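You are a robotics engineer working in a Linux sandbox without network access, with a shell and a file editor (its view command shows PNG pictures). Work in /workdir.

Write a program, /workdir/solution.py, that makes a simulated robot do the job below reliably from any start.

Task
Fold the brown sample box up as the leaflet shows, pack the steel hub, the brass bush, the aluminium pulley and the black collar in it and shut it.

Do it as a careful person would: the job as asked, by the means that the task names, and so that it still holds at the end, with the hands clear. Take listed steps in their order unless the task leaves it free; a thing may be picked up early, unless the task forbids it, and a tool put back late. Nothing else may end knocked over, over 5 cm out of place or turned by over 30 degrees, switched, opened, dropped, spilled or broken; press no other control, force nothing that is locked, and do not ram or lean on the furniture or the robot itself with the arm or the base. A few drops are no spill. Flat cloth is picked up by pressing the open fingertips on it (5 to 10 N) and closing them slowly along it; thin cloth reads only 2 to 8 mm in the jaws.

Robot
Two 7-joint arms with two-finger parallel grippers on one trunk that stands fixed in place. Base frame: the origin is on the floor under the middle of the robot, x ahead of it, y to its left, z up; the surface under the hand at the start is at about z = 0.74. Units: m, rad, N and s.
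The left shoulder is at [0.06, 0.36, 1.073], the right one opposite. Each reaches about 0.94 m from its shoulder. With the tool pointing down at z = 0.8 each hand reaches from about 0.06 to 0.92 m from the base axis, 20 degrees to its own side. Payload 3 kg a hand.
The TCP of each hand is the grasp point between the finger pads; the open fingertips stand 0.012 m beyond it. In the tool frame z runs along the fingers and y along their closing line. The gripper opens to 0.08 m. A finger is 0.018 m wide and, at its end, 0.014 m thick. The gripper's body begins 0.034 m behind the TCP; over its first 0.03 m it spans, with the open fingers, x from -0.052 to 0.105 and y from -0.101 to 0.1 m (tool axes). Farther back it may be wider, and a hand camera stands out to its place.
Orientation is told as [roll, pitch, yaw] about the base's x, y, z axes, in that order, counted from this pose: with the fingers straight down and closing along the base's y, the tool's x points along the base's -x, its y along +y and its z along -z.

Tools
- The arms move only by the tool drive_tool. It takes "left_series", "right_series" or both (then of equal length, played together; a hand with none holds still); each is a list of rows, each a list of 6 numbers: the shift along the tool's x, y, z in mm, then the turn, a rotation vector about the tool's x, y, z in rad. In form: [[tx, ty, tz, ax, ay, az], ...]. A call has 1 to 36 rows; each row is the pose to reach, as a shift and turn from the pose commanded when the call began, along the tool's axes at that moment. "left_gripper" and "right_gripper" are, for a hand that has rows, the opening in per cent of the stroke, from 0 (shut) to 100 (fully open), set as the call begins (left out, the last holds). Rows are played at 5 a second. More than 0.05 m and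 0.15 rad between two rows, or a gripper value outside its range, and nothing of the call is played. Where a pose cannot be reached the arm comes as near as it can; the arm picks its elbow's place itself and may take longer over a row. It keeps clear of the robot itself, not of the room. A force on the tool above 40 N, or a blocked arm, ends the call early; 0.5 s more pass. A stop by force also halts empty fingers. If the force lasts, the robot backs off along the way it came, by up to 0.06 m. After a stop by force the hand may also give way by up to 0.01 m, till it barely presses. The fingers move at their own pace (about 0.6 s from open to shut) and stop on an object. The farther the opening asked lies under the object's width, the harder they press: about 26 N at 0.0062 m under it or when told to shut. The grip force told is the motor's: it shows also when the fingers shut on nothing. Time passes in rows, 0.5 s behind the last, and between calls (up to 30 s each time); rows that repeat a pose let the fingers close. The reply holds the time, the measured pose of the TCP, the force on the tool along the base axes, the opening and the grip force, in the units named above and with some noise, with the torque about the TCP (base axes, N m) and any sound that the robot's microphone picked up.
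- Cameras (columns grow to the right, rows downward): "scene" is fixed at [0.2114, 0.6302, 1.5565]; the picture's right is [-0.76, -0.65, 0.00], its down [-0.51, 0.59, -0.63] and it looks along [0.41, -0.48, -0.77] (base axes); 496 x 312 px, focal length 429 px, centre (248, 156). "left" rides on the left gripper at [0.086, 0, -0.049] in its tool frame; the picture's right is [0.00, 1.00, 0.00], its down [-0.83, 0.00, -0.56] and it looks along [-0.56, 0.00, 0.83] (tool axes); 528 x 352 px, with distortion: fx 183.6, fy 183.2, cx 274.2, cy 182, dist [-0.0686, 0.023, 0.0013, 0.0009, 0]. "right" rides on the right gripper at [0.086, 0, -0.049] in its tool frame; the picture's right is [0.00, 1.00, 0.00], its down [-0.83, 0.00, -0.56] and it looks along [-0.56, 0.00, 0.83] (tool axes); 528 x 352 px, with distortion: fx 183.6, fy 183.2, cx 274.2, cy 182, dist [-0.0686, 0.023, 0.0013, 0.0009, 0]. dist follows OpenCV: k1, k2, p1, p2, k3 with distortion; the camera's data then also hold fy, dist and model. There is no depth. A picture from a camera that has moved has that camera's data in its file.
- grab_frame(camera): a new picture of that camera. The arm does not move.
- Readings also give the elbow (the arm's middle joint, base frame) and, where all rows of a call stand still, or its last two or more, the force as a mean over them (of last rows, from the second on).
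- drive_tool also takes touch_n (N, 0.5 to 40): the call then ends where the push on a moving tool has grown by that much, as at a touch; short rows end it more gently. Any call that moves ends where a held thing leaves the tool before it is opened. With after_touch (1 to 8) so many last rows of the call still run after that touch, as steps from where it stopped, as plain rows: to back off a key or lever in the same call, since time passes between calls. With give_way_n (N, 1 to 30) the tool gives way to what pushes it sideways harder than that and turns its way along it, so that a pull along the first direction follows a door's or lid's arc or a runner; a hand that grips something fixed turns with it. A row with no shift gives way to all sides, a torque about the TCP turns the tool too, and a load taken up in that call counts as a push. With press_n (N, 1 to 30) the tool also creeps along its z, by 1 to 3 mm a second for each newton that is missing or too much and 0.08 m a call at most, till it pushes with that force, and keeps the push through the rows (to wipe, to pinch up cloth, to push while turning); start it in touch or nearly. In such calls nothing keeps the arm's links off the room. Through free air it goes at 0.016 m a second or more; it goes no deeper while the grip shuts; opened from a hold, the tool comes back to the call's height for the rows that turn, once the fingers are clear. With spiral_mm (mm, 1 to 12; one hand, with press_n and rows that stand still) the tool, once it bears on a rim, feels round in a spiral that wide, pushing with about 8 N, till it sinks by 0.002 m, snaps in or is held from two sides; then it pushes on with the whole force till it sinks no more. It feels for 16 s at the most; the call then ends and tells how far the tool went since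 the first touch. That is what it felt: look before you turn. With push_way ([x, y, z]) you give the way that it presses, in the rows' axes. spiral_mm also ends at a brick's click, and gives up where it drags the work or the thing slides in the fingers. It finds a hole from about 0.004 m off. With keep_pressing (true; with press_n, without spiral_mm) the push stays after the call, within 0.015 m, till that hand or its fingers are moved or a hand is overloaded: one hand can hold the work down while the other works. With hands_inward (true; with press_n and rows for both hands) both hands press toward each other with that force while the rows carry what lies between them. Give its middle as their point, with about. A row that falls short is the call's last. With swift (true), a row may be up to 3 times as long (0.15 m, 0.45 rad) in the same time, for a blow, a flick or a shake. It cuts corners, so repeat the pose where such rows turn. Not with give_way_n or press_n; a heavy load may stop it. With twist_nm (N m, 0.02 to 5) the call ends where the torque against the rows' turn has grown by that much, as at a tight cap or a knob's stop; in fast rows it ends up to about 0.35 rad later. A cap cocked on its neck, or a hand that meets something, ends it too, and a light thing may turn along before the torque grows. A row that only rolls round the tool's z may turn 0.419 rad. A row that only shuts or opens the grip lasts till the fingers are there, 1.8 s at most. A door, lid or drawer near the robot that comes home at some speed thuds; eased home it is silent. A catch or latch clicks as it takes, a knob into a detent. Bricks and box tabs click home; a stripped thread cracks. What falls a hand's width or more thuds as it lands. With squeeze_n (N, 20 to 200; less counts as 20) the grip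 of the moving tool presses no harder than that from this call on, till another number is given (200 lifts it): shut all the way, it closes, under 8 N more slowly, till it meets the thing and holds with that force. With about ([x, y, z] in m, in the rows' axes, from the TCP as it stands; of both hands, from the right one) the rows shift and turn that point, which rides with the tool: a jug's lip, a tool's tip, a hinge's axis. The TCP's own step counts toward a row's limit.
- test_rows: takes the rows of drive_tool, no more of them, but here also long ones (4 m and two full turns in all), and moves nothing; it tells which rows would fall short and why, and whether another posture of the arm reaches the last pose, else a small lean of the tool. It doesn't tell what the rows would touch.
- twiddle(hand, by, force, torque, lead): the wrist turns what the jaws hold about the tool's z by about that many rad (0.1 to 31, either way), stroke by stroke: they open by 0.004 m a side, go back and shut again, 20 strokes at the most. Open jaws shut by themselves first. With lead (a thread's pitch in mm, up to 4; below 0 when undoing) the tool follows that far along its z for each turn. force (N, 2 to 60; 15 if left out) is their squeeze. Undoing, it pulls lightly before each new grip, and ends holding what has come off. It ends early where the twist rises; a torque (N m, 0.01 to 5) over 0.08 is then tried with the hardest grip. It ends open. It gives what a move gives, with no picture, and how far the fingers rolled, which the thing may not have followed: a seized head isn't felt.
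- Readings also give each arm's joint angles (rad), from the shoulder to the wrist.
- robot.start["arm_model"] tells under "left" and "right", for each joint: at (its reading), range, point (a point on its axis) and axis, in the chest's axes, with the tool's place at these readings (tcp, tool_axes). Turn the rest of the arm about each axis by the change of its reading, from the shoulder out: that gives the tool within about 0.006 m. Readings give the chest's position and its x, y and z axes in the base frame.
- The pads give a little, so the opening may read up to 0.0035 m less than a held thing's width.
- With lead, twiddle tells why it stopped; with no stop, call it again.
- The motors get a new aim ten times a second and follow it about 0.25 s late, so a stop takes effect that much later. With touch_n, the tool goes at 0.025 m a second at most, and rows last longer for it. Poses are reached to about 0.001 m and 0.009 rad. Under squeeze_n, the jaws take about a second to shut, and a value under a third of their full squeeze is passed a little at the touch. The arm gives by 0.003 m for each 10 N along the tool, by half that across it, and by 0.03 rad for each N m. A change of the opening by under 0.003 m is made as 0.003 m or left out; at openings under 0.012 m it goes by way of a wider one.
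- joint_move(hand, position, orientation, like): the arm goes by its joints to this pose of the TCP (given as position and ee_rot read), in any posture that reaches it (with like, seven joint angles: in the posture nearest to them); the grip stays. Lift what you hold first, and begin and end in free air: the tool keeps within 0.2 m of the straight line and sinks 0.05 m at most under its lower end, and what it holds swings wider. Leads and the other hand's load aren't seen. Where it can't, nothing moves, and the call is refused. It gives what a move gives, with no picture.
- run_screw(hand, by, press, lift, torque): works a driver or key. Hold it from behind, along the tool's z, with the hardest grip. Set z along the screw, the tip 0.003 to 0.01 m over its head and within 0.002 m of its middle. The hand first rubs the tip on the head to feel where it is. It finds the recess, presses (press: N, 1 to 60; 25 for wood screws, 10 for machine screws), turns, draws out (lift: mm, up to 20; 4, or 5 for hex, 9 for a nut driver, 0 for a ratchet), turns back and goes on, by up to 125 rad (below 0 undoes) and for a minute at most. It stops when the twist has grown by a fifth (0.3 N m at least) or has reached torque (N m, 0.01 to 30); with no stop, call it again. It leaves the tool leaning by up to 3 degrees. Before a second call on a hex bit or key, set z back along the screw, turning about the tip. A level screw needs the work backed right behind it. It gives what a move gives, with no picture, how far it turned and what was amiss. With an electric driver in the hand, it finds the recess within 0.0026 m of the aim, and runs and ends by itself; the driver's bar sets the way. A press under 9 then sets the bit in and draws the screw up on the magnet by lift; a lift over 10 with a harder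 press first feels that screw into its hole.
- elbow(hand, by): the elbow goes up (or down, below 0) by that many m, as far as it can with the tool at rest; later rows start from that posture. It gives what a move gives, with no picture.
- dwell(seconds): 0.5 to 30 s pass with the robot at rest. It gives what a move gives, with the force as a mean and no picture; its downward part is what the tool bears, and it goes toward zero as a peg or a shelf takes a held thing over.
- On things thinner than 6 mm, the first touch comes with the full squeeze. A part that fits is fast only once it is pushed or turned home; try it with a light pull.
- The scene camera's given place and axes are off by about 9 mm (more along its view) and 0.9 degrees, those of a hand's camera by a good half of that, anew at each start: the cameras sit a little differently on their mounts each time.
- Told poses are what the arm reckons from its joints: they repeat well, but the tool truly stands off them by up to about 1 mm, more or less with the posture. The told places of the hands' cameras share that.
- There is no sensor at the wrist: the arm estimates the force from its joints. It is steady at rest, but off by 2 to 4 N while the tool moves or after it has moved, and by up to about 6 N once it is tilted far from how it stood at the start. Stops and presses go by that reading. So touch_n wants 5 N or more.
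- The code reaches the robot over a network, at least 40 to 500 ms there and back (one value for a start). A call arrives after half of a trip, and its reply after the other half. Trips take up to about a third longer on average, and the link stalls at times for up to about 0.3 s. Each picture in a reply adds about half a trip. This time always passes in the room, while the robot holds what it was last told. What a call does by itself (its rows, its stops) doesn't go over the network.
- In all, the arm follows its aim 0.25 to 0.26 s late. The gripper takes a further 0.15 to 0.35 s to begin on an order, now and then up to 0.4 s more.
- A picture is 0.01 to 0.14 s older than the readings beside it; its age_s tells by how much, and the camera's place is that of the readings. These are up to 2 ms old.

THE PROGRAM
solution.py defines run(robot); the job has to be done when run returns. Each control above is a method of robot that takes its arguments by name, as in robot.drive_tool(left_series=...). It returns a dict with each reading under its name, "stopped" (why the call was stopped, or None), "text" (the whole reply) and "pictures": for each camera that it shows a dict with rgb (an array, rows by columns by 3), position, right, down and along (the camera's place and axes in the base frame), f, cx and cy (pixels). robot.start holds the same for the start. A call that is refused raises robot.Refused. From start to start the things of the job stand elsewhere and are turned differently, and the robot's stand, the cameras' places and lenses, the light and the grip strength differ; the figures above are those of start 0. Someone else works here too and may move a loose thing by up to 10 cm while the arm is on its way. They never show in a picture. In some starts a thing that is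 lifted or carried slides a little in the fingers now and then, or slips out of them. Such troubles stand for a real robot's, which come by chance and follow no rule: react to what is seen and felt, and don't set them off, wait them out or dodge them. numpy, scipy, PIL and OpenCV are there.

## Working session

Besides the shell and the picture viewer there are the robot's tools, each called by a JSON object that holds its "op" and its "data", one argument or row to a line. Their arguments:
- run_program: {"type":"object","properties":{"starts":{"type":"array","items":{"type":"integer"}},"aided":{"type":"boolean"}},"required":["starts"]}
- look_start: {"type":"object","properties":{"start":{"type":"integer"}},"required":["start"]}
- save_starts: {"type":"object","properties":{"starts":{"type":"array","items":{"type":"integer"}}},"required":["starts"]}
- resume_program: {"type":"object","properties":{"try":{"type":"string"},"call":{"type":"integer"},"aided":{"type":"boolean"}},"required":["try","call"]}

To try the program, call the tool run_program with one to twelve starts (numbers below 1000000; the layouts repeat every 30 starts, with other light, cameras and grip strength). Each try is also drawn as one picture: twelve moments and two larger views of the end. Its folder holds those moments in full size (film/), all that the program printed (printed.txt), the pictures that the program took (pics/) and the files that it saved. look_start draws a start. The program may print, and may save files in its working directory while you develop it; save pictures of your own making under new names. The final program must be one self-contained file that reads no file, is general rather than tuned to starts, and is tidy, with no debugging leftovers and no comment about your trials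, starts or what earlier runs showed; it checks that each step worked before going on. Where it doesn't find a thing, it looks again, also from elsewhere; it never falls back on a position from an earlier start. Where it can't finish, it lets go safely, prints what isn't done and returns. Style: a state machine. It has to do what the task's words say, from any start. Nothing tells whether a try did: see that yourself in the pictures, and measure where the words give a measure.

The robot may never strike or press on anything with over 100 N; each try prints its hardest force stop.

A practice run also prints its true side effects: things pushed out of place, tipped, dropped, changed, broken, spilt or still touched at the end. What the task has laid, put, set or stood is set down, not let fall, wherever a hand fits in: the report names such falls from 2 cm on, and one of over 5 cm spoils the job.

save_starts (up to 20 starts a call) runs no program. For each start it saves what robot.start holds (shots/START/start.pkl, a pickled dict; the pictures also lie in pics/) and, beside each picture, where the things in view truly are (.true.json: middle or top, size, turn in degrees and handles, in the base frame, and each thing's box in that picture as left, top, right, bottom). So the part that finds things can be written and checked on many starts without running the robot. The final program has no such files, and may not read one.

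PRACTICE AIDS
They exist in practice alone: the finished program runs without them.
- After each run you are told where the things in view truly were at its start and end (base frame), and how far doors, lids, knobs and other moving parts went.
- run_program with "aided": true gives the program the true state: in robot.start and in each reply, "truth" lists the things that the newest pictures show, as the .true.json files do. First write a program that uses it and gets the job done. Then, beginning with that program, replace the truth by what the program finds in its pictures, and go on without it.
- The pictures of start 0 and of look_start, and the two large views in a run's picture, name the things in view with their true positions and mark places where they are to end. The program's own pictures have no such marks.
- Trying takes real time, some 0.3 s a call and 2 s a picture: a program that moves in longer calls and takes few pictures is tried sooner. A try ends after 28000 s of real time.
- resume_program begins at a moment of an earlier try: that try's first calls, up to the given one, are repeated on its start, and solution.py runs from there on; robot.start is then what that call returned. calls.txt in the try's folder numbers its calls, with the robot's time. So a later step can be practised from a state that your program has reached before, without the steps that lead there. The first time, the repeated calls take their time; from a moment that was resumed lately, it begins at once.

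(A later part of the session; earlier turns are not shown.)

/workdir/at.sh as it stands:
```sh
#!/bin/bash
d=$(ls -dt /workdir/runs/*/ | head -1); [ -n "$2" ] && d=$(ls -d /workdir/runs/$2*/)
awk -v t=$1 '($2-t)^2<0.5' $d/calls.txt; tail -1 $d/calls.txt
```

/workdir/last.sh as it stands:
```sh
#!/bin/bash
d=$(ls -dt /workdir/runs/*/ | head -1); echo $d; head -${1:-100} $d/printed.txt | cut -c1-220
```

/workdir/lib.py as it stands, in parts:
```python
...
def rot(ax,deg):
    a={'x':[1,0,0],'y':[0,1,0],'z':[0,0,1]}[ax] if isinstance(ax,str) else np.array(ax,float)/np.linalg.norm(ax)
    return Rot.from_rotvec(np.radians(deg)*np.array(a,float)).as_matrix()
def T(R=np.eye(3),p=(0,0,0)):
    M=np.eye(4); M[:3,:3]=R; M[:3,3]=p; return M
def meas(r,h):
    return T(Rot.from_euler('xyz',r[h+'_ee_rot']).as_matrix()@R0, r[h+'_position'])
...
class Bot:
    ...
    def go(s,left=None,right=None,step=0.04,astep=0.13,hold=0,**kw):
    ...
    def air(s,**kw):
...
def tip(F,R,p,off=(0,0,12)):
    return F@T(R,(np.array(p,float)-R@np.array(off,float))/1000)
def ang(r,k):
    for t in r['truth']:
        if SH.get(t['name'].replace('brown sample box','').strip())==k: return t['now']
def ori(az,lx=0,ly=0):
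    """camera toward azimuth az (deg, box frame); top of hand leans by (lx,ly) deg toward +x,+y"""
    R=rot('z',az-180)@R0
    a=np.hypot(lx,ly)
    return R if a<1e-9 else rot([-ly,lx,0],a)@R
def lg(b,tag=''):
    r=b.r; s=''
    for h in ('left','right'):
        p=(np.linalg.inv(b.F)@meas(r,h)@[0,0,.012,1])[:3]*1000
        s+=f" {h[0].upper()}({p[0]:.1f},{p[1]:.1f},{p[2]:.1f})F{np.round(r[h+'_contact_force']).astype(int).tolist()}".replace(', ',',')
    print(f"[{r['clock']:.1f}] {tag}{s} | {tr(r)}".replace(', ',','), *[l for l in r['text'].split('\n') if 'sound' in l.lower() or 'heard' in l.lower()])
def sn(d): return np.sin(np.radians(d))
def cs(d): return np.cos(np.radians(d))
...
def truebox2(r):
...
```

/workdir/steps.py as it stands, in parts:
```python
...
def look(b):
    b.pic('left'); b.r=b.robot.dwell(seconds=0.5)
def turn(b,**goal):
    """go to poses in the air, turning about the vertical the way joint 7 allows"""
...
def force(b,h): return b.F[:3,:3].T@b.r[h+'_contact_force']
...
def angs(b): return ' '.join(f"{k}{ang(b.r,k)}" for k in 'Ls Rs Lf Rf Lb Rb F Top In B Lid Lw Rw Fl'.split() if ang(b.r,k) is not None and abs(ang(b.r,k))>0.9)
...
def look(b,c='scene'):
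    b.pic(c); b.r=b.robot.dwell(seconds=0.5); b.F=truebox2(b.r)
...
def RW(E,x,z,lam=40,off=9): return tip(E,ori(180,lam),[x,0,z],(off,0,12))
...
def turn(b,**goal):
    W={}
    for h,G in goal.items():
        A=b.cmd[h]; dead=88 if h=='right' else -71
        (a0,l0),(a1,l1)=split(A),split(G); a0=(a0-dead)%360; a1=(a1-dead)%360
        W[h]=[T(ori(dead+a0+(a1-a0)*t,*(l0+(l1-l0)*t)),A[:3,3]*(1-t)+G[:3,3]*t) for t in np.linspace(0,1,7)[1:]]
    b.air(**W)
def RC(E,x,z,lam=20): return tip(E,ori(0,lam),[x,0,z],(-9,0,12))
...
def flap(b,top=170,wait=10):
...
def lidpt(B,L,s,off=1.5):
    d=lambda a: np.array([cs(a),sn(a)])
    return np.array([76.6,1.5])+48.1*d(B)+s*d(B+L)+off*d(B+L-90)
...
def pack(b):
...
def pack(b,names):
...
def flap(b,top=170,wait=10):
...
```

```bash
cd /workdir && ./last.sh 14; grep -n "" runs/073_start13/calls.txt | sed -n '349,392p' | awk '{printf "%s %s %s; ", $1,$2,$4}'; echo;  grep -n "" runs/074_start13/calls.txt | sed -n '349,392p' | awk '{printf "%s %s %s; ", $1,$2,$4}'
```

```text
/workdir/runs/074_start13/
[830.1] over L(-67.4,207.0,16.2)F[-4,3,2] R(69.4,206.9,17.6)F[1,-2,4] | box[0.421,-0.123,0.742] y-35.0 t0 Lw=144.7 Rw=144.2 Rb=82.8 Lb=83.8 Ls=88.8 Rs=88.8 Rf=89.6 In=99.5
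rest Ls88.7 Rs88.7 Rf89.6 Lb83.8 Rb82.8 Top79.5 Lw86.5 Rw86.2
Fl N11 0.0 | N9 4.3 | N7 11.1 | N12 28.6 | N7 48.1 | 
[899.6] over L(0.7,253.5,16.3)F[5,0,4] R(0.2,170.6,3.7)F[-6,-5,27] | box[0.421,-0.122,0.742] y-35.0 t0 Fl=144.8 Lw=86.4 Rw=86.2 Lb=83.8 Rb=82.7 Ls=88.7 Rs=88.7 In=99.5 Top=79.5
[918.4] rest L(1.0,324.1,89.5)F[1,-1,-2] R(0.3,169.8,90.8)F[0,1,-1] | box[0.421,-0.122,0.742] y-35.0 t0 Fl=86.4 Lw=86.4 Rw=86.1 Lb=83.8 Rb=82.7 Ls=88.7 Rs=88.7 Top=79.5 In=99.5
[932.1] tilt L(1.1,298.8,26.8)F[1,-2,0] R(-1.0,-77.3,24.4)F[0,2,0] | box[0.42,-0.123,0.755] y-35.0 t9 In=101.5 F=89.6 Top=78.9 Fl=86.3 Rf=89.6 Ls=88.7 Rs=88.7 Rw=86.1 Lw=86.4 Lb=83.8
[934.9] under L(1.1,262.8,9.2)F[2,1,0] R(-1.0,-77.8,24.0)F[-2,1,0] | box[0.42,-0.124,0.754] y-35.0 t9 In=102.0 F=89.7 Top=78.4 Fl=130.8 Rf=89.6 Lid=1.0 Ls=88.7 Rs=88.7 Rw=86.1 Lw=86.4 Lb=83.8
[937.4] down L(0.8,263.6,10.2)F[4,1,-1] R(-1.3,-74.0,22.9)F[-1,-1,2] | box[0.42,-0.122,0.742] y-35.0 t0 In=102.1 F=90.0 Top=78.3 Fl=100.0 Rf=89.7 Lid=6.3 Rw=86.1 Ls=88.7 Rs=88.7 Lw=86.4 Lb=83.8
(35, 13) Ls88.7 Rs88.7 Rf90.0 Lb83.8 F90.5 Top78.3 In102.1 Lid13.6 Lw86.4 Rw86.1 Fl86.6 [ 1.  2. -2.] [-1. -0.  2.]
(65, 13) Ls88.7 Rs88.7 Rf89.9 F90.4 Top78.3 In102.1 B64.5 Lid11.9 Lw86.4 Rw86.1 Fl86.6 [ 1.  1. -3.] [-2.  0.  2.]
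(90, 13) Ls88.7 Rs88.7 Rf89.7 F90.2 Top78.0 In102.3 B90.5 Lid11.8 Lw86.4 Rw86.1 Fl86.6 [1. 2. 0.] [-2. -0.  1.]
(90, 14) Ls88.7 Rs88.7 Rf89.7 F90.2 Top78.0 In102.4 B90.5 Lid12.8 Lw86.4 Rw86.1 Fl86.6 [2. 1. 1.] [-2.  0.  1.]
[969.4] raised L(0.5,298.1,216.7)F[1,-1,-1] R(-0.8,-72.8,121.4)F[-1,2,-1] | box[0.421,-0.122,0.741] y-35.0 t0 Top=76.3 In=102.6 F=89.6 Rf=89.6 Fl=86.6 Ls=88.7 Rs=88.7 Lb=84.0 Rb=83.8 Lid=-1.7 B=35.8
steel hub 0.0467
349:349 806.7 drive_tool; 350:350 811.8 drive_tool; 351:351 812.8 drive_tool; 352:352 815.1 drive_tool; 353:353 823.0 drive_tool; 354:354 828.0 drive_tool; 355:355 829.3 drive_tool; 356:356 830.6 drive_tool; 357:357 831.9 drive_tool; 358:358 842.5 dwell; 359:359 848.8 drive_tool; 360:360 849.0 grab_frame; 361:361 850.2 dwell; 362:362 854.5 drive_tool; 363:363 856.1 drive_tool; 364:364 857.4 drive_tool; 365:365 859.2 drive_tool; 366:366 860.9 drive_tool; 367:367 862.3 drive_tool; 368:368 863.8 drive_tool; 369:369 866.1 drive_tool; 370:370 869.5 drive_tool; 371:371 870.6 drive_tool; 372:372 873.7 drive_tool; 373:373 876.5 drive_tool; 374:374 880.6 drive_tool; 375:375 883.1 drive_tool; 376:376 885.5 drive_tool; 377:377 886.6 drive_tool; 378:378 888.5 drive_tool; 379:379 896.4 drive_tool; 380:380 901.4 drive_tool; 381:381 902.7 drive_tool; 382:382 904.0 drive_tool; 383:383 905.2 drive_tool; 384:384 906.5 drive_tool; 385:385 917.1 dwell; 386:386 924.4 drive_tool; 387:387 925.9 drive_tool; 388:388 926.0 grab_frame; 389:389 927.2 dwell; 390:390 927.4 grab_frame; 391:391 928.6 dwell; 392:392 932.9 drive_tool; 
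349:349 806.7 drive_tool; 350:350 806.9 grab_frame; 351:351 808.1 dwell; 352:352 813.1 drive_tool; 353:353 814.2 drive_tool; 354:354 816.5 drive_tool; 355:355 824.4 drive_tool; 356:356 830.1 drive_tool; 357:357 840.9 dwell; 358:358 847.2 drive_tool; 359:359 847.5 grab_frame; 360:360 848.8 dwell; 361:361 853.0 drive_tool; 362:362 854.6 drive_tool; 363:363 855.9 drive_tool; 364:364 857.7 drive_tool; 365:365 859.4 drive_tool; 366:366 860.7 drive_tool; 367:367 862.2 drive_tool; 368:368 864.4 drive_tool; 369:369 867.9 drive_tool; 370:370 871.0 drive_tool; 371:371 873.9 drive_tool; 372:372 877.9 drive_tool; 373:373 880.4 drive_tool; 374:374 882.9 drive_tool; 375:375 884.0 drive_tool; 376:376 885.9 drive_tool; 377:377 893.7 drive_tool; 378:378 899.6 drive_tool; 379:379 910.3 dwell; 380:380 916.9 drive_tool; 381:381 918.4 drive_tool; 382:382 918.6 grab_frame; 383:383 919.8 dwell; 384:384 924.3 drive_tool; 385:385 925.9 drive_tool; 386:386 927.5 drive_tool; 387:387 929.6 drive_tool; 388:388 932.1 drive_tool; 389:389 934.9 drive_tool; 390:390 937.4 drive_tool; 391:391 941.5 drive_tool; 392:392 944.5 drive_tool; 
```

```bash
cd /workdir
cat >> steps.py <<'E'
def LP(E,B,L,s,off=1.5):
    p=lidpt(B,L,s,off); a=B+L
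    # finger corner that touches: upper (camera side) until the lid passes the tip face, then lower
    return RW(E,*p,off=9 if a<140 else -9)
def raise_lid(b,top=12,wait=10):
    F=b.F=truebox2(b.r); E=F@T(rot('z',90))
    P=lambda F,z: tip(F,ori(0),[0,-73.3,z])
    tilt=lambda a: F@T(p=[0,-.078,0])@T(rot('x',a))@T(p=[0,.078,0])
    turn(b,right=P(F,70),left=RW(E,320,80)); b.air(left=RW(E,310,30),left_gripper=0)
    b.go(right=P(F,22),right_gripper=50,step=0.01)
    b.go(right=P(F,22),right_gripper=0,squeeze_n=50,hold=4)
    b.go(right=P(tilt(10),23),astep=0.02); lg(b,'tilt')
    b.go(left=[RW(E,290,17),RW(E,254,17)],step=0.005); lg(b,'under')
    b.go(right=P(F,22),left=RW(E,254,19),astep=0.02); lg(b,'down')
    at=lambda B,L,s=126: LP(E,B,L,s)
    for path in ([(3,5),(10,9),(20,12),(35,13)],[(50,13),(65,13),(80,12)],[(90,top)]):
        b.go(left=[at(*p) for p in path],step=0.008); print(path[-1],angs(b),force(b,'left').round(),force(b,'right').round())
    b.r=b.robot.dwell(seconds=wait)
    b.go(left=[at(75,5),at(60,0),at(45,0),at(28,0)],step=0.015); b.go(left=[RW(E,320,110),RW(E,320,200)])
    b.go(right=P(F,22),right_gripper=50,hold=2); b.go(right=P(F,120)); look(b); lg(b,'raised')
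def flappt(B,L,f,d,off=1.5):
    u=lambda a: np.array([cs(a),sn(a)])
    return lidpt(B,L,143,0)+d*u(B+L+f)+off*u(B+L+f-90)
def shut(b):
    F=b.F=truebox2(b.r); E=F@T(rot('z',90))
    P=lambda F,z,y=-73.3: tip(F,ori(0),[0,y,z])
    at=lambda B,L,s=115,off=1.5: LP(E,B,L,s,off)
    def G(y,z,l=18): return tip(F,ori(-90,0,-l),[0,y,z],(-9,0,12))
    turn(b,right=P(F,70)); b.go(right=P(F,25),right_gripper=50,step=0.01)
    b.go(right=P(F,25),right_gripper=0,squeeze_n=50,hold=4)
    b.air(left=RW(E,320,100)); b.air(left=at(26,0))
    b.go(left=[at(*p) for p in [(35,3),(50,10),(65,12),(75,12)]],step=0.006); lg(b,'up')
    b.go(right=P(F,25),right_gripper=50,hold=3)
    b.go(right=[P(F,58),P(F,60,-190)],step=0.02); turn(b,right=G(-140,70)); b.go(right=G(-130,110),right_gripper=0)
    for path in ([(90,12,112),(90,25,105),(90,40,90),(90,50,75)],[(90,60,60)]):
        b.go(left=[at(*p) for p in path],step=0.003); lg(b,str(path[-1]))
    f0=ang(b.r,'Fl')
    b.go(right=G(*flappt(90,60,f0,25,14)),step=0.01)
    b.go(right=G(*flappt(90,60,f0,25)),step=0.002); lg(b,'touch')
    for L,f in ((61,75),(63,90),(66,101),(72,103),(77,103)):
        b.go(left=at(90,L,60,-0.5),right=G(*flappt(90,L,f,25)),step=0.001); lg(b,f'{L} {f}')
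def shut2(b):
    F=b.F=truebox2(b.r); E=F@T(rot('z',90))
    at=lambda B,L,s=115,off=1.5: LP(E,B,L,s,off)
    def G(y,z,l=18): return tip(F,ori(-90,0,-l),[0,y,z],(-9,0,12))
    b.go(right=G(-95,60),step=0.003); lg(b,'off')
    b.go(right=[G(-95,105),G(-45,105),G(-45,85)],step=0.01)
    b.go(right=G(-45,52),left=at(90,90,60,1.5),step=0.001); lg(b,'down')
    b.go(right=G(-45,44),left=at(90,90,60,20),step=0.0007); lg(b,'press')
    b.r=b.robot.dwell(seconds=10)
    b.go(right=G(-45,60),step=0.001); lg(b,'up')
    b.go(right=G(-100,150),left=RW(E,100,150),step=0.02); look(b); lg(b,'free')
    b.r=b.robot.dwell(seconds=30); print(angs(b))
E
cat > solution.py <<'E'
import sys; sys.path.insert(0,'/workdir')
from steps import *
def run(robot):
    b=Bot(robot); look(b)
    flap(b,97); look(b); raise_lid(b,10); pack(b,['steel hub','aluminium pulley']); shut(b); shut2(b)
E
```

```text
(no output)
```

{"op": "resume_program", "data": {
  "try": "073_start13",
  "call": 361,
  "aided": true
}}

```text
start 13: the program ran to its end; ended at 1163 s after 98 calls; force stops 1, the hardest at 42 N; side effects: sample box lid is still touched; picture: runs/075_start13/film.png
truly, at the start (base frame, m): brown sample box middle [0.508, 0.151, 0.741], turned 0.0 degrees; steel hub middle [0.575, -0.122, 0.75], turned 137.0 degrees; brown sample box inside top [0.508, 0.153, 0.743], turned 0.0 degrees; brass bush middle [0.431, -0.043, 0.75], turned -177.0 degrees; aluminium pulley middle [0.55, -0.251, 0.75], turned -21.0 degrees; black collar middle [0.46, -0.185, 0.748], turned 71.0 degrees; brown sample box back wall middle [0.508, 0.252, 0.741], turned to -0.0 degrees (shut 90.0, open 0.0); brown sample box right back ear middle [0.618, 0.252, 0.741], turned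 to 0.0 degrees (shut 90.0, open 0.0); brown sample box right side middle [0.619, 0.152, 0.741], turned to 0.0 degrees (shut 90.0, open 0.0); brown sample box lid middle [0.508, 0.348, 0.741], turned to 0.0 degrees (shut 90.0, open 0.0); brown sample box right lid wing middle [0.608, 0.351, 0.741], turned to 0.0 degrees (shut 90.0, open 0.0); brown sample box left back ear middle [0.398, 0.251, 0.741], turned to 0.0 degrees (shut 90.0, open 0.0); brown sample box left side middle [0.398, 0.151, 0.741], turned to 0.0 degrees (shut 90.0, open 0.0); brown sample box left lid wing middle [0.407, 0.35, 0.741], turned to 0.0 degrees (shut 90.0, open 0.0); brown sample box front wall middle [0.509, 0.051, 0.741], turned to -0.0 degrees (shut 90.0, open 0.0); brown sample box right front ear middle [0.619, 0.049, 0.741], turned to -0.0 degrees (shut 90.0, open 0.0)
truly, at the end (base frame, m): brown sample box middle [0.344, -0.231, 0.741], turned -38.0 degrees; steel hub middle [0.309, -0.227, 0.753], turned -145.0 degrees; brown sample box inside top [0.345, -0.23, 0.743], turned -38.0 degrees; brass bush middle [0.619, -0.329, 0.75], turned -82.0 degrees; aluminium pulley middle [0.385, -0.223, 0.753], turned -23.0 degrees; black collar middle [0.4, -0.339, 0.748], turned 168.0 degrees; brown sample box lid flap middle [0.446, -0.101, 0.923], turned to 58.7 degrees (shut 90.0, open 0.0); brown sample box lid middle [0.43, -0.122, 0.844], turned to 1.9 degrees (shut 90.0, open 0.0); brown sample box left lid wing middle [0.359, -0.084, 0.856], turned to 98.6 degrees (shut 90.0, open 0.0); brown sample box right lid wing middle [0.484, -0.183, 0.856], turned to 95.9 degrees (shut 90.0, open 0.0); brown sample box wall top middle [0.299, -0.289, 0.79], turned to 75.5 degrees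 (shut 90.0, open 0.0); brown sample box inner wall middle [0.301, -0.286, 0.768], turned to 103.4 degrees (shut 90.0, open 0.0); brown sample box front wall middle [0.297, -0.292, 0.766], turned to 89.6 degrees (shut 90.0, open 0.0); brown sample box back wall middle [0.399, -0.161, 0.762], turned to 57.6 degrees (shut 90.0, open 0.0); brown sample box right side middle [0.413, -0.285, 0.766], turned to 88.7 degrees (shut 90.0, open 0.0); brown sample box left side middle [0.276, -0.178, 0.766], turned to 88.7 degrees (shut 90.0, open 0.0)
truly, parts that move: brown sample box back wall turns from 90 (shut) to 0 (open) degrees: -0 at the start, -0.1 to 90.9 on the way, 57.6 at the end; brown sample box right back ear turns from 90 (shut) to 0 (open) degrees: 0 at the start, 0 to 98.9 on the way, 98.9 at the end; brown sample box right side turns from 90 (shut) to 0 (open) degrees: 0 at the start, 0 to 88.8 on the way, 88.7 at the end; brown sample box lid turns from 90 (shut) to 0 (open) degrees: 0 at the start, -0.3 to 13.1 on the way, 1.9 at the end; brown sample box right lid wing turns from 90 (shut) to 0 (open) degrees: 0 at the start, 0 to 160.7 on the way, 95.9 at the end; brown sample box left back ear turns from 90 (shut) to 0 (open) degrees: 0 at the start, 0 to 99 on the way, 86.7 at the end; brown sample box left side turns from 90 (shut) to 0 (open) degrees: 0 at the start, 0 to 88.8 on the way, 88.7 at the end; brown sample box left lid wing turns from 90 (shut) to 0 (open) degrees: 0 at the start, 0 to 165.1 on the way, 98.6 at the end
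9.6 Fl=58.5 Lb=90.0 Rb=90.0
[1060.0] (90,60,60) L(0.2,18.9,86.8)F[3,-2,2] R(0.5,-139.1,107.1)F[-1,1,1] | box[0.383,-0.175,0.741] y-36.0 t0 Lid=6.0 Top=75.5 B=88.4 Lw=98.6 In=103.4 F=89.6 Lb=89.5 Rw=96.0 Rb=89.5 Fl=78.3
[1064.0] touch L(0.1,19.0,86.5)F[1,-2,2] R(0.7,-74.0,100.9)F[-2,1,1] | box[0.383,-0.175,0.741] y-36.0 t0 Lid=6.1 B=88.3 Top=75.5 Lw=98.6 Lb=89.4 Rw=96.0 Rb=89.4 Fl=79.0 In=103.4 F=89.6
[1065.4] 61 75 L(0.4,17.9,86.2)F[2,0,8] R(0.4,-75.8,99.7)F[-1,2,0] | box[0.383,-0.175,0.741] y-36.0 t0 Lid=4.9 B=89.4 Top=75.5 Lw=98.6 Lb=89.5 Rw=96.0 Rb=89.5 In=103.4 Fl=80.7 F=89.6
[1068.1] 63 90 L(0.9,17.0,85.8)F[0,0,9] R(0.3,-72.1,90.2)F[-1,2,1] | box[0.383,-0.175,0.741] y-36.0 t0 Lid=3.9 B=90.5 Top=75.5 Lw=98.6 Lb=90.0 Rw=96.0 Rb=90.0 In=103.4 F=89.6 Fl=82.1
[1070.8] 66 101 L(1.6,16.8,85.1)F[1,3,15] R(0.6,-69.6,81.3)F[-2,1,1] | box[0.383,-0.175,0.741] y-36.0 t0 Lid=3.8 B=90.5 Top=75.5 In=103.4 Lw=98.6 Lb=90.0 Rw=96.0 Rb=90.0 F=89.6 Fl=83.9
[1074.5] 72 103 L(1.9,16.4,83.5)F[-1,6,26] R(0.7,-72.2,66.5)F[-2,1,2] | box[0.383,-0.176,0.741] y-36.0 t0 Lid=3.7 B=90.6 Top=75.5 In=103.4 F=89.6 Lb=90.1 Lw=98.6 Rb=90.1 Rw=96.0 Ls=88.7
[1077.9] 77 103 L(2.7,15.9,82.0)F[0,10,37] R(0.2,-73.1,54.3)F[-1,1,2] | box[0.383,-0.176,0.741] y-36.0 t0 Lid=3.6 Top=75.5 B=90.6 In=103.4 F=89.6 Lb=90.1 Rb=90.1 Lw=98.6 Rw=96.0 Ls=88.7
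[1085.2] off L(-0.7,81.0,82.0)F[0,7,36] R(0.6,-104.0,57.0)F[0,4,2] | box[0.383,-0.177,0.741] y-36.0 t0 Lid=3.6 Top=75.5 F=89.6 In=103.4 B=90.6 Lb=90.1 Rb=90.1 Lw=98.6 Rw=96.0 Fl=84.9
STOPPED stopped in row 6 (left hand): the force on the tool passed its limit at 42 N (the readings are from after the stop); the commanded pose is now the measured one
[1091.1] down L(1.5,80.4,85.4)F[-1,0,10] R(0.8,-54.4,80.8)F[-2,3,2] | box[0.383,-0.178,0.741] y-36.0 t0 Lid=4.4 Top=75.5 In=103.4 F=89.6 B=90.2 Lw=98.6 Rw=96.0 Rb=89.7 Lb=89.7 Fl=81.9
[1113.7] press L(3.7,15.4,83.2)F[9,11,29] R(-0.5,-53.8,41.2)F[0,1,3] | box[0.347,-0.23,0.741] y-38.0 t0 Lid=4.3 B=90.9 Top=75.5 In=103.4 Lb=99.0 Ls=88.7 F=89.6 Lw=98.6 Rb=98.9 Rs=88.7
[1128.4] up L(3.6,13.6,83.3)F[7,8,28] R(-0.3,-53.0,57.0)F[0,0,0] | box[0.345,-0.232,0.741] y-38.0 t0 Lid=3.6 B=90.9 Top=75.5 In=103.4 Lw=98.6 Lb=99.0 Rb=98.9 Rw=96.0 Ls=88.7 F=89.6
[1131.9] free L(-7.8,173.6,140.5)F[1,-3,-1] R(1.6,-40.6,147.2)F[0,2,-1] | box[0.344,-0.231,0.741] y-38.0 t0 Fl=58.7 Lid=2.0 Lw=98.6 Rw=96.0 Top=75.5 In=103.4 F=89.6 B=57.6 Rs=88.7 Ls=88.7 Lb=86.7
Ls88.7 Rs88.7 Lb86.7 F89.6 Top75.5 In103.4 B57.6 Lid1.9 Lw98.6 Rw95.9 Fl58.7
```

```bash
cd /workdir; ./last.sh 15; tail -3 runs/075_start13/calls.txt
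```

```text
/workdir/runs/075_start13/
Fl N10 0.0 | N9 5.0 | N10 10.8 | N10 30.1 | N9 49.5 | 
[900.1] over L(-0.2,273.9,29.4)F[4,1,-1] R(0.3,170.8,3.8)F[-7,-5,29] | box[0.42,-0.121,0.742] y-35.0 t0 Fl=99.6 Lw=98.8 Rw=96.2 Lb=83.8 Rb=82.8 Ls=88.7 Rs=88.7 In=99.5 Top=79.5
[917.9] rest L(0.4,323.7,88.9)F[-1,-1,-1] R(0.9,169.6,89.7)F[-2,1,0] | box[0.42,-0.121,0.742] y-35.0 t0 Fl=58.5 Lw=98.8 Rw=96.2 Rb=82.7 Lb=83.8 Rs=88.7 Ls=88.7 Top=79.5 In=99.5
[934.3] tilt L(0.3,316.8,23.4)F[0,-1,-1] R(-0.3,-78.0,22.8)F[0,2,1] | box[0.417,-0.123,0.754] y-35.0 t9 In=101.2 F=89.6 Top=79.2 Fl=58.5 Rs=88.7 Ls=88.7 Rw=96.1 Lw=98.8 Rb=82.7 Lb=83.8
[937.6] under L(0.8,260.9,10.4)F[2,0,-1] R(-0.1,-77.9,22.9)F[-1,2,0] | box[0.417,-0.123,0.754] y-35.0 t9 In=101.2 F=89.6 Top=79.2 Fl=58.5 Rs=88.7 Ls=88.7 Rw=96.1 Lw=98.8 Rb=82.7 Lb=83.8
[940.1] down L(0.8,261.0,12.3)F[1,-1,-3] R(0.5,-73.9,22.0)F[-1,1,1] | box[0.419,-0.121,0.742] y-35.0 t0 In=101.2 F=89.8 Top=79.2 Fl=58.8 Lid=4.8 Rw=96.1 Lw=98.8 Rs=88.7 Ls=88.7 Lb=83.8 Rb=82.7
(35, 13) Ls88.8 Rs88.8 Rb83.3 F90.5 Top79.2 In101.2 B32.7 Lid13.1 Lw98.8 Rw96.1 Fl58.5 [ 2.  3. -3.] [-2.  1.  1.]
(80, 12) Ls88.8 Rs88.8 Rb88.7 F90.3 Top78.9 In101.5 B79.9 Lid11.1 Lw98.8 Rw96.1 Fl58.5 [ 1.  1. -1.] [-1.  1.  1.]
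(90, 10) Ls88.8 Rs88.8 Rb89.5 F90.0 Top78.7 In101.7 B89.4 Lid10.5 Lw98.8 Rw96.1 Fl58.5 [ 2.  2. -1.] [-1.  1.  1.]
[970.9] raised L(3.5,327.2,193.7)F[1,-1,0] R(1.4,-73.5,119.9)F[0,2,-1] | box[0.419,-0.121,0.741] y-35.0 t0 Top=77.1 In=101.8 F=89.6 Fl=58.5 Rs=88.8 Ls=88.8 Rb=85.1 Lb=85.1 B=43.0
steel hub 0.0461
aluminium pulley 0.0461
[1021.4] packed L(3.1,326.9,193.7)F[1,-2,-1] R(29.4,22.9,89.4)F[-1,1,0] | box[0.419,-0.121,0.741] y-35.0 t0 Rb=85.1 Rs=88.8 Top=77.1 B=43.0 In=101.8 Lb=85.1 F=89.6 Fl=58.5 Ls=88.8 Rw=96.1
[1038.4] up L(-0.3,103.3,156.2)F[2,-2,-1] R(0.7,-73.4,25.1)F[-1,1,2] | box[0.419,-0.121,0.742] y-34.0 t0 In=103.7 F=90.0 Top=76.7 Fl=58.5 Lid=4.3 Rw=96.1 Lw=98.8 Ls=88.8 Rs=88.8 B=80.6
[1058.0] (90,50,75) L(-0.3,12.9,104.3)F[3,0,0] R(0.5,-138.9,107.1)F[-1,1,1] | box[0.383,-0.175,0.741] y-36.0 t0 Lid=6.5 Top=75.5 Lw=98.6 B=90.5 Rw=96.0 In=103.4 F=89.6 Fl=58.5 Lb=90.0 Rb=90.0
457 1130.7 s grab_frame
458 1131.9 s dwell
459 1162.6 s dwell
```

```bash
cd /workdir && ./at.sh 1021.4; cat >> steps.py <<'E'
def shut(b):
    F=b.F=truebox2(b.r); E=F@T(rot('z',90))
    at=lambda B,L,s=115,off=1.5: LP(E,B,L,s,off)
    def G(y,z,l=18,c=-9): return tip(F,ori(-90,0,-l),[0,y,z],(c,0,12))
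    turn(b,right=G(-74,80,c=9)); b.go(right=G(-74,56,c=9),right_gripper=70,step=0.005)
    b.go(right=G(-74,45,c=9),step=0.0007); lg(b,'hold')
    b.air(left=RW(E,320,100)); b.air(left=at(26,0))
    b.go(left=[at(*p) for p in [(35,3),(50,10),(65,12),(80,12),(90,14,112),(90,28,105)]],step=0.005); lg(b,'up')
    b.go(right=[G(-74,56,c=9),G(-150,70,c=9)],step=0.005);  b.go(right=G(-130,110),right_gripper=0); lg(b,'away')
    for path in ([(90,40,90),(90,50,75)],[(90,60,60)]):
        b.go(left=[at(*p) for p in path],step=0.003); lg(b,str(path[-1]))
    if ang(b.r,'Lid')<50: raise SystemExit
    f0=ang(b.r,'Fl')
    b.go(right=G(*flappt(90,60,f0,25,14)),step=0.01)
    b.go(right=G(*flappt(90,60,f0,25)),step=0.002); lg(b,'touch')
    for L,f in ((61,75),(63,90),(66,101),(72,103),(77,103)):
        b.go(left=at(90,L,60,-0.5),right=G(*flappt(90,L,f,25)),step=0.001); lg(b,f'{L} {f}')
E
cat > solution.py <<'E'
import sys; sys.path.insert(0,'/workdir')
from steps import *
def run(robot):
    b=Bot(robot); look(b)
    shut(b); shut2(b)
E
```

```text
427 1021.4 s dwell
459 1162.6 s dwell
```

{"op": "resume_program", "data": {
  "try": "075_start13",
  "call": 427,
  "aided": true
}}

```text
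start 13: the program ran to its end; ended at 1143 s after 30 calls; force stops 0; side effects: none; picture: runs/076_start13/film.png
truly, at the start (base frame, m): brown sample box middle [0.508, 0.151, 0.741], turned 0.0 degrees; steel hub middle [0.575, -0.122, 0.75], turned 137.0 degrees; brown sample box inside top [0.508, 0.153, 0.743], turned 0.0 degrees; brass bush middle [0.431, -0.043, 0.75], turned -177.0 degrees; aluminium pulley middle [0.55, -0.251, 0.75], turned -21.0 degrees; black collar middle [0.46, -0.185, 0.748], turned 71.0 degrees; brown sample box back wall middle [0.508, 0.252, 0.741], turned to -0.0 degrees (shut 90.0, open 0.0); brown sample box right back ear middle [0.618, 0.252, 0.741], turned to 0.0 degrees (shut 90.0, open 0.0); brown sample box right side middle [0.619, 0.152, 0.741], turned to 0.0 degrees (shut 90.0, open 0.0); brown sample box lid middle [0.508, 0.348, 0.741], turned to 0.0 degrees (shut 90.0, open 0.0); brown sample box right lid wing middle [0.608, 0.351, 0.741], turned to 0.0 degrees (shut 90.0, open 0.0); brown sample box left back ear middle [0.398, 0.251, 0.741], turned to 0.0 degrees (shut 90.0, open 0.0); brown sample box left side middle [0.398, 0.151, 0.741], turned to 0.0 degrees (shut 90.0, open 0.0); brown sample box left lid wing middle [0.407, 0.35, 0.741], turned to 0.0 degrees (shut 90.0, open 0.0); brown sample box front wall middle [0.509, 0.051, 0.741], turned to -0.0 degrees (shut 90.0, open 0.0); brown sample box right front ear middle [0.619, 0.049, 0.741], turned to -0.0 degrees (shut 90.0, open 0.0)
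truly, at the end (base frame, m): brown sample box middle [0.425, -0.113, 0.741], turned -34.0 degrees; steel hub middle [0.382, -0.123, 0.753], turned -134.0 degrees; brown sample box inside top [0.426, -0.112, 0.743], turned -34.0 degrees; brass bush middle [0.619, -0.329, 0.75], turned -82.0 degrees; aluminium pulley middle [0.462, -0.112, 0.753], turned -20.0 degrees; black collar middle [0.399, -0.329, 0.748], turned 161.0 degrees; brown sample box lid middle [0.474, -0.042, 0.847], turned to 56.8 degrees (shut 90.0, open 0.0); brown sample box lid flap middle [0.464, -0.057, 0.935], turned to -25.3 degrees (shut 90.0, open 0.0); brown sample box left lid wing middle [0.398, -0.012, 0.844], turned to 97.9 degrees (shut 90.0, open 0.0); brown sample box right lid wing middle [0.53, -0.102, 0.844], turned to 95.6 degrees (shut 90.0, open 0.0); brown sample box wall top middle [0.383, -0.174, 0.79], turned to 77.1 degrees (shut 90.0, open 0.0); brown sample box back wall middle [0.477, -0.037, 0.76], turned to 50.3 degrees (shut 90.0, open 0.0); brown sample box front wall middle [0.382, -0.176, 0.766], turned to 89.6 degrees (shut 90.0, open 0.0); brown sample box inner wall middle [0.386, -0.17, 0.767], turned to 101.9 degrees (shut 90.0, open 0.0); brown sample box right back ear middle [0.517, -0.085, 0.766], turned to 86.8 degrees (shut 90.0, open 0.0); brown sample box left back ear middle [0.418, -0.018, 0.766], turned to 86.8 degrees (shut 90.0, open 0.0)
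truly, parts that move: brown sample box back wall turns from 90 (shut) to 0 (open) degrees: -0 at the start, -1.3 to 90.5 on the way, 50.3 at the end; brown sample box right back ear turns from 90 (shut) to 0 (open) degrees: 0 at the start, 0 to 90 on the way, 86.8 at the end; brown sample box right side turns from 90 (shut) to 0 (open) degrees: 0 at the start, 0 to 89.8 on the way, 89.8 at the end; brown sample box lid turns from 90 (shut) to 0 (open) degrees: 0 at the start, -0.3 to 95.7 on the way, 56.8 at the end; brown sample box right lid wing turns from 90 (shut) to 0 (open) degrees: 0 at the start, 0 to 96.2 on the way, 95.6 at the end; brown sample box left back ear turns from 90 (shut) to 0 (open) degrees: 0 at the start, 0 to 90 on the way, 86.8 at the end; brown sample box left side turns from 90 (shut) to 0 (open) degrees: 0 at the start, 0 to 89.8 on the way, 89.8 at the end; brown sample box left lid wing turns from 90 (shut) to 0 (open) degrees: 0 at the start, 0 to 98.9 on the way, 97.9 at the end
,104.4)F[3,0,0] R(-0.7,-138.7,108.0)F[0,1,0] | box[0.415,-0.126,0.741] y-35.0 t0 Lid=46.4 Fl=58.5 Rw=96.1 Lw=98.8 Top=77.1 B=90.5 In=101.8 Rb=90.0 Lb=90.0 Rs=88.8
[1056.3] (90,60,60) L(-0.1,18.4,86.2)F[-1,-2,3] R(-0.8,-138.7,108.0)F[0,1,0] | box[0.415,-0.126,0.741] y-35.0 t0 Lid=56.3 Fl=58.5 B=90.5 Rw=96.1 Lw=98.7 Top=77.1 Rb=90.0 Lb=90.0 In=101.8 Rs=88.8
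[1060.2] touch L(0.1,18.8,86.0)F[0,-1,0] R(0.2,-78.7,108.5)F[-1,0,2] | box[0.415,-0.126,0.741] y-35.0 t0 Lid=58.6 Fl=73.3 Top=77.1 B=88.9 Rw=96.1 Lw=98.7 In=101.8 Rb=89.5 Lb=89.5 Rs=88.8
[1062.9] 61 75 L(-0.1,18.2,83.6)F[2,-1,1] R(-0.1,-75.4,99.4)F[-3,0,3] | box[0.415,-0.126,0.741] y-35.0 t0 Fl=82.8 Lid=63.5 Top=77.1 B=87.1 In=101.8 Rw=96.1 Lw=98.7 Rb=89.3 Lb=89.3 Rs=88.8
[1065.6] 63 90 L(0.0,16.6,82.1)F[4,0,2] R(0.2,-72.5,90.7)F[-4,0,3] | box[0.416,-0.126,0.741] y-35.0 t0 Fl=89.2 Lid=69.7 Top=77.1 In=101.8 B=84.3 Lw=98.7 Rw=96.0 Rb=89.1 Lb=89.1 Rs=88.8
[1068.3] 66 101 L(-0.3,15.5,79.0)F[1,-2,0] R(0.2,-69.7,81.5)F[-1,1,3] | box[0.421,-0.118,0.741] y-34.0 t0 Lid=74.9 Fl=75.7 Top=77.1 In=101.8 Lw=98.4 B=85.3 Rw=95.8 Lb=89.2 Rb=89.2 Ls=88.8
[1072.0] 72 103 L(0.3,13.4,72.0)F[0,0,1] R(0.3,-72.3,66.8)F[-2,0,4] | box[0.423,-0.116,0.741] y-34.0 t0 Lid=80.7 Fl=67.4 Top=77.1 In=101.8 B=86.2 Lw=98.3 Rw=95.7 Lb=89.3 Rb=89.3 Ls=88.8
[1075.3] 77 103 L(-0.2,12.1,68.2)F[1,0,0] R(-0.4,-73.6,55.5)F[-2,1,5] | box[0.425,-0.113,0.741] y-34.0 t0 Fl=57.1 Lid=84.9 Top=77.1 In=101.9 B=86.7 Lw=98.3 Rw=95.7 Ls=88.7 Lb=89.3 Rs=88.7
[1077.3] off L(-0.8,2.3,67.7)F[1,0,1] R(-0.0,-103.5,57.8)F[-1,2,0] | box[0.425,-0.113,0.741] y-34.0 t0 Lid=84.2 Fl=57.1 Top=77.1 In=101.9 B=86.7 Lw=98.3 Rw=95.7 Ls=88.7 Lb=89.3 Rs=88.7
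[1087.7] down L(0.2,10.1,56.3)F[0,-2,3] R(0.2,-53.8,54.2)F[0,0,15] | box[0.425,-0.113,0.741] y-34.0 t0 Lid=91.4 Top=77.1 Fl=-41.9 In=101.9 B=88.6 Rw=95.7 Lw=98.3 Rb=89.4 Lb=89.4 Rs=89.1
[1093.9] press L(-0.4,9.9,74.3)F[1,0,-1] R(0.1,-52.6,46.3)F[1,3,16] | box[0.425,-0.113,0.741] y-34.0 t0 Fl=-71.5 Top=77.1 In=101.9 Lid=95.7 B=87.5 Lw=98.1 Rw=95.5 Lb=89.4 Rb=89.4 Ls=89.8
[1108.5] up L(-0.3,9.7,74.1)F[1,0,-1] R(0.3,-53.9,57.2)F[-1,2,0] | box[0.425,-0.113,0.741] y-34.0 t0 Top=77.1 Fl=-30.0 Lid=91.6 In=101.9 B=87.3 Lw=97.9 Rw=95.6 Rb=89.4 Lb=89.4 Rs=89.8
[1111.8] free L(0.3,107.5,144.0)F[0,-2,-2] R(0.5,-108.2,147.4)F[0,2,0] | box[0.425,-0.113,0.741] y-34.0 t0 Lid=56.8 Fl=-25.3 Lw=97.9 Rw=95.6 Top=77.1 B=50.3 In=101.9 Rb=86.8 Lb=86.8 Rs=89.8 Ls=89.8
Ls89.8 Rs89.8 Lb86.8 Rb86.8 Top77.1 In101.9 B50.3 Lid56.8 Lw97.9 Rw95.6 Fl-25.3
```

```bash
cd /workdir && cat >> steps.py <<'E'
def servo(b,n=2,step=0.001,**goal):
    """reach goals in contact: add the measured give to the command"""
    off=getattr(b,'off',{})
    for i in range(n):
        b.go(**{h:T(G[:3,:3],G[:3,3]+off.get(h,0)) for h,G in goal.items()},step=step)
        for h,G in goal.items():
            e=b.cmd[h][:3,3]-meas(b.r,h)[:3,3]; off[h]=e*min(1,0.008/max(np.linalg.norm(e),1e-9))
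    b.off=off
def shut(b):
    F=b.F=truebox2(b.r); w=60
    def fork(B,L,s,gap=0):
        n=np.array([0,sn(B+L),-cs(B+L)]); R=ori(180,0,40); p=np.array([0,*lidpt(B,L,s)])+n*(gap+7*abs(n@R[:,1]))
        return tip(F,R,p,(0,-w/2-7,12))
    def astride(L,gap=0):
        A=np.array([78.3,38]); ss=np.linspace(30,70,400); P=np.array([lidpt(90,L,s,1.5+gap) for s in ss])
        Bp=P[np.argmin(abs(np.linalg.norm(P-A,axis=1)-w))]; t=np.degrees(np.arctan2(Bp[1]-A[1],A[0]-Bp[0]))
        return tip(F,ori(180,0,t),[0,*(A+Bp)/2])
    def G(y,z,l=18,c=-9): return tip(F,ori(-90,0,-l),[0,y,z],(c,0,12))
    turn(b,right=G(-74,80,c=9)); b.go(right=G(-74,56,c=9),right_gripper=70,step=0.005)
    b.go(right=G(-74,45,c=9),step=0.0007); lg(b,'hold')
    turn(b,left=fork(40,0,200,60)); b.air(left=fork(38,0,126,15),left_gripper=w/.8)
    b.go(left=[fork(*p) for p in [(40,3,126),(50,10,126),(65,12,126),(80,12,126),(90,14,124),(90,32,115)]],step=0.005); lg(b,'up')
    b.go(right=[G(-74,56,c=9),G(-150,70,c=9)],step=0.005);  b.go(right=G(-130,110),right_gripper=0); lg(b,'away')
    b.go(left=[fork(90,42,100),fork(90,52,80),fork(90,59,66)],step=0.003); servo(b,left=astride(60)); lg(b,'astride')
    if ang(b.r,'Lid')<50: raise SystemExit
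    f0=ang(b.r,'Fl'); d=27
    b.go(right=G(*flappt(90,60,f0,d,16)),step=0.01)
    b.go(right=G(*flappt(90,60,f0,d)),step=0.002); lg(b,'touch')
    for L,f in ((61,80),(63,95),(67,102),(72,103),(77,103)):
        servo(b,left=astride(L),right=G(*flappt(90,L,f,d))); lg(b,f'{L} {f}')
    if ang(b.r,'Fl')<90: raise SystemExit
    b.go(right=G(-95,62),step=0.002); lg(b,'off')
    servo(b,left=astride(84)); lg(b,'84')
    b.go(right=[G(-95,85),G(-45,85),G(-45,70)],step=0.01)
    b.go(right=G(-45,52),left=astride(90),step=0.001); lg(b,'down')
    b.go(right=G(-45,49),left=tip(F,ori(180,0,12),[0,60,90]),step=0.001); lg(b,'press')
    b.r=b.robot.dwell(seconds=10)
    b.go(right=G(-45,64),step=0.001); lg(b,'up')
    b.go(right=G(-100,150),left=tip(F,ori(180),[0,120,150]),step=0.02); look(b); lg(b,'free')
    b.r=b.robot.dwell(seconds=30); print(angs(b))
E
cat > solution.py <<'E'
import sys; sys.path.insert(0,'/workdir')
from steps import *
def run(robot):
    b=Bot(robot); look(b)
    shut(b)
E
python -c "
from steps import *
print(ori(180,0,40))"
```

```text
[[-1.      0.      0.    ]
 [ 0.      0.766  -0.6428]
 [ 0.     -0.6428 -0.766 ]]
```

{"op": "resume_program", "data": {
  "try": "075_start13",
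  "call": 427,
  "aided": true
}}

```text
start 13: the program ran to its end; ended at 1160 s after 39 calls; force stops 0; side effects: none; picture: runs/077_start13/film.png
truly, at the start (base frame, m): brown sample box middle [0.508, 0.151, 0.741], turned 0.0 degrees; steel hub middle [0.575, -0.122, 0.75], turned 137.0 degrees; brown sample box inside top [0.508, 0.153, 0.743], turned 0.0 degrees; brass bush middle [0.431, -0.043, 0.75], turned -177.0 degrees; aluminium pulley middle [0.55, -0.251, 0.75], turned -21.0 degrees; black collar middle [0.46, -0.185, 0.748], turned 71.0 degrees; brown sample box back wall middle [0.508, 0.252, 0.741], turned to -0.0 degrees (shut 90.0, open 0.0); brown sample box right back ear middle [0.618, 0.252, 0.741], turned to 0.0 degrees (shut 90.0, open 0.0); brown sample box right side middle [0.619, 0.152, 0.741], turned to 0.0 degrees (shut 90.0, open 0.0); brown sample box lid middle [0.508, 0.348, 0.741], turned to 0.0 degrees (shut 90.0, open 0.0); brown sample box right lid wing middle [0.608, 0.351, 0.741], turned to 0.0 degrees (shut 90.0, open 0.0); brown sample box left back ear middle [0.398, 0.251, 0.741], turned to 0.0 degrees (shut 90.0, open 0.0); brown sample box left side middle [0.398, 0.151, 0.741], turned to 0.0 degrees (shut 90.0, open 0.0); brown sample box left lid wing middle [0.407, 0.35, 0.741], turned to 0.0 degrees (shut 90.0, open 0.0); brown sample box front wall middle [0.509, 0.051, 0.741], turned to -0.0 degrees (shut 90.0, open 0.0); brown sample box right front ear middle [0.619, 0.049, 0.741], turned to -0.0 degrees (shut 90.0, open 0.0)
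truly, at the end (base frame, m): brown sample box middle [0.418, -0.122, 0.741], turned -34.0 degrees; steel hub middle [0.376, -0.129, 0.753], turned -134.0 degrees; brown sample box inside top [0.419, -0.12, 0.743], turned -34.0 degrees; brass bush middle [0.619, -0.329, 0.75], turned -82.0 degrees; aluminium pulley middle [0.456, -0.119, 0.753], turned -20.0 degrees; black collar middle [0.399, -0.329, 0.748], turned 161.0 degrees; brown sample box wall top middle [0.376, -0.182, 0.79], turned to 77.1 degrees (shut 90.0, open 0.0); brown sample box front wall middle [0.374, -0.185, 0.766], turned to 89.6 degrees (shut 90.0, open 0.0); brown sample box inner wall middle [0.378, -0.179, 0.767], turned to 101.9 degrees (shut 90.0, open 0.0); brown sample box lid flap middle [0.381, -0.176, 0.763], turned to 84.7 degrees (shut 90.0, open 0.0); brown sample box back wall middle [0.462, -0.058, 0.766], turned to 87.6 degrees (shut 90.0, open 0.0); brown sample box right back ear middle [0.508, -0.095, 0.766], turned to 89.4 degrees (shut 90.0, open 0.0); brown sample box left back ear middle [0.41, -0.028, 0.766], turned to 89.4 degrees (shut 90.0, open 0.0); brown sample box lid middle [0.422, -0.116, 0.786], turned to 95.1 degrees (shut 90.0, open 0.0); brown sample box left lid wing middle [0.355, -0.073, 0.768], turned to 97.8 degrees (shut 90.0, open 0.0); brown sample box right lid wing middle [0.487, -0.163, 0.768], turned to 95.3 degrees (shut 90.0, open 0.0)
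truly, parts that move: brown sample box back wall turns from 90 (shut) to 0 (open) degrees: -0 at the start, -0 to 90.5 on the way, 87.6 at the end; brown sample box right back ear turns from 90 (shut) to 0 (open) degrees: 0 at the start, 0 to 90.1 on the way, 89.4 at the end; brown sample box right side turns from 90 (shut) to 0 (open) degrees: 0 at the start, 0 to 88.8 on the way, 88.8 at the end; brown sample box lid turns from 90 (shut) to 0 (open) degrees: 0 at the start, 0 to 95.1 on the way, 95.1 at the end; brown sample box right lid wing turns from 90 (shut) to 0 (open) degrees: 0 at the start, 0 to 96.1 on the way, 95.3 at the end; brown sample box left back ear turns from 90 (shut) to 0 (open) degrees: 0 at the start, 0 to 90.1 on the way, 89.4 at the end; brown sample box left side turns from 90 (shut) to 0 (open) degrees: 0 at the start, 0 to 88.8 on the way, 88.8 at the end; brown sample box left lid wing turns from 90 (shut) to 0 (open) degrees: 0 at the start, 0 to 98.8 on the way, 97.8 at the end
0.0
[1062.8] astride L(0.0,55.7,57.3)F[2,-1,3] R(-0.2,-138.8,107.7)F[-2,3,1] | box[0.417,-0.123,0.741] y-35.0 t0 B=90.5 Lid=57.7 Rb=90.0 Lb=90.0 Fl=58.5 Top=77.1 Lw=98.7 Rw=96.1 F=89.6 In=101.8
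[1067.0] touch L(0.1,55.6,56.9)F[3,0,1] R(0.1,-80.7,106.8)F[-1,1,3] | box[0.417,-0.123,0.741] y-35.0 t0 Fl=66.3 B=90.4 Lid=58.4 Top=77.1 Rb=89.9 Lb=89.9 In=101.8 F=89.6 Lw=98.7 Rw=96.1
[1071.2] 61 80 L(0.4,55.1,56.5)F[2,0,0] R(0.3,-75.2,95.3)F[-3,2,3] | box[0.418,-0.123,0.741] y-35.0 t0 Fl=79.8 B=86.7 Lid=64.9 Top=77.1 Rb=89.3 Lb=89.3 In=101.8 F=89.6 Rw=96.1 Lw=98.7
[1074.7] 63 95 L(0.1,54.8,56.7)F[2,0,-1] R(0.1,-70.6,87.6)F[-3,-2,3] | box[0.417,-0.123,0.741] y-35.0 t0 Fl=93.5 B=85.8 Top=77.1 Lid=66.8 In=101.8 Rb=89.2 F=89.6 Lb=89.2 Rw=96.1 Lw=98.7
[1078.7] 67 102 L(-0.1,53.1,54.9)F[1,3,0] R(-0.9,-69.9,76.5)F[-2,-2,2] | box[0.417,-0.123,0.741] y-35.0 t0 Fl=101.2 Top=77.1 B=86.1 Lid=70.9 In=101.8 F=89.6 Rb=89.3 Lb=89.3 Rw=96.1 Lw=98.7
[1082.8] 72 103 L(0.1,52.5,52.3)F[3,1,-1] R(0.2,-72.1,65.0)F[-2,-1,1] | box[0.417,-0.123,0.741] y-35.0 t0 Fl=99.2 Top=77.1 B=85.6 In=101.8 Lid=76.7 F=89.6 Rb=89.2 Lb=89.2 Rw=95.9 Lw=98.5
[1087.4] 77 103 L(0.1,50.9,51.4)F[4,2,1] R(-0.4,-73.2,53.1)F[-3,-2,10] | box[0.417,-0.123,0.741] y-35.0 t0 Top=77.1 Fl=100.4 In=101.8 F=90.5 B=86.3 Lid=79.8 Rb=89.3 Lb=89.3 Rw=95.8 Lw=98.5
[1091.5] off L(-0.1,50.6,50.7)F[2,0,2] R(0.2,-103.2,59.9)F[-1,4,0] | box[0.417,-0.124,0.741] y-35.0 t0 Top=77.1 Fl=91.9 B=86.1 Lid=80.4 F=89.5 In=101.8 Rb=89.3 Lb=89.3 Rw=95.8 Lw=98.5
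[1094.1] 84 L(-0.3,49.9,47.0)F[3,0,3] R(0.1,-103.1,59.7)F[-1,4,0] | box[0.417,-0.124,0.741] y-35.0 t0 Top=77.1 B=86.9 Fl=90.9 Lid=86.8 F=89.5 In=101.8 Rb=89.3 Lb=89.3 Rw=95.5 Lw=98.1
[1101.1] down L(-0.2,56.3,41.4)F[10,10,-4] R(2.9,-55.2,58.4)F[-14,-13,16] | box[0.417,-0.123,0.741] y-35.0 t0 Top=77.1 B=87.5 In=101.8 Fl=85.3 F=89.6 Lid=94.4 Rb=89.5 Lb=89.5 Rw=95.3 Lw=97.8
[1111.9] press L(0.1,60.1,88.6)F[1,-2,-3] R(0.4,-53.5,47.8)F[0,1,6] | box[0.418,-0.122,0.741] y-34.0 t0 Top=77.1 In=101.9 Fl=84.6 F=89.6 Lid=95.1 B=87.6 Rb=89.5 Lb=89.5 Lw=97.8 Rw=95.3
[1126.3] up L(0.1,60.1,88.6)F[1,-1,-3] R(0.3,-53.9,61.4)F[-1,2,0] | box[0.418,-0.122,0.741] y-34.0 t0 Top=77.1 In=101.9 Fl=84.7 F=89.6 Lid=95.1 B=87.6 Rb=89.4 Lb=89.4 Lw=97.8 Rw=95.3
[1129.6] free L(1.7,121.2,149.3)F[0,-2,-1] R(-0.6,-107.3,147.7)F[0,2,1] | box[0.418,-0.122,0.741] y-34.0 t0 Top=77.1 F=89.6 In=101.9 Fl=84.7 B=87.6 Rb=89.4 Lb=89.4 Lid=95.1 Lw=97.8 Rw=95.3
Lb89.4 Rb89.4 F89.6 Top77.1 In101.9 B87.6 Lid95.1 Lw97.8 Rw95.3 Fl84.7
```

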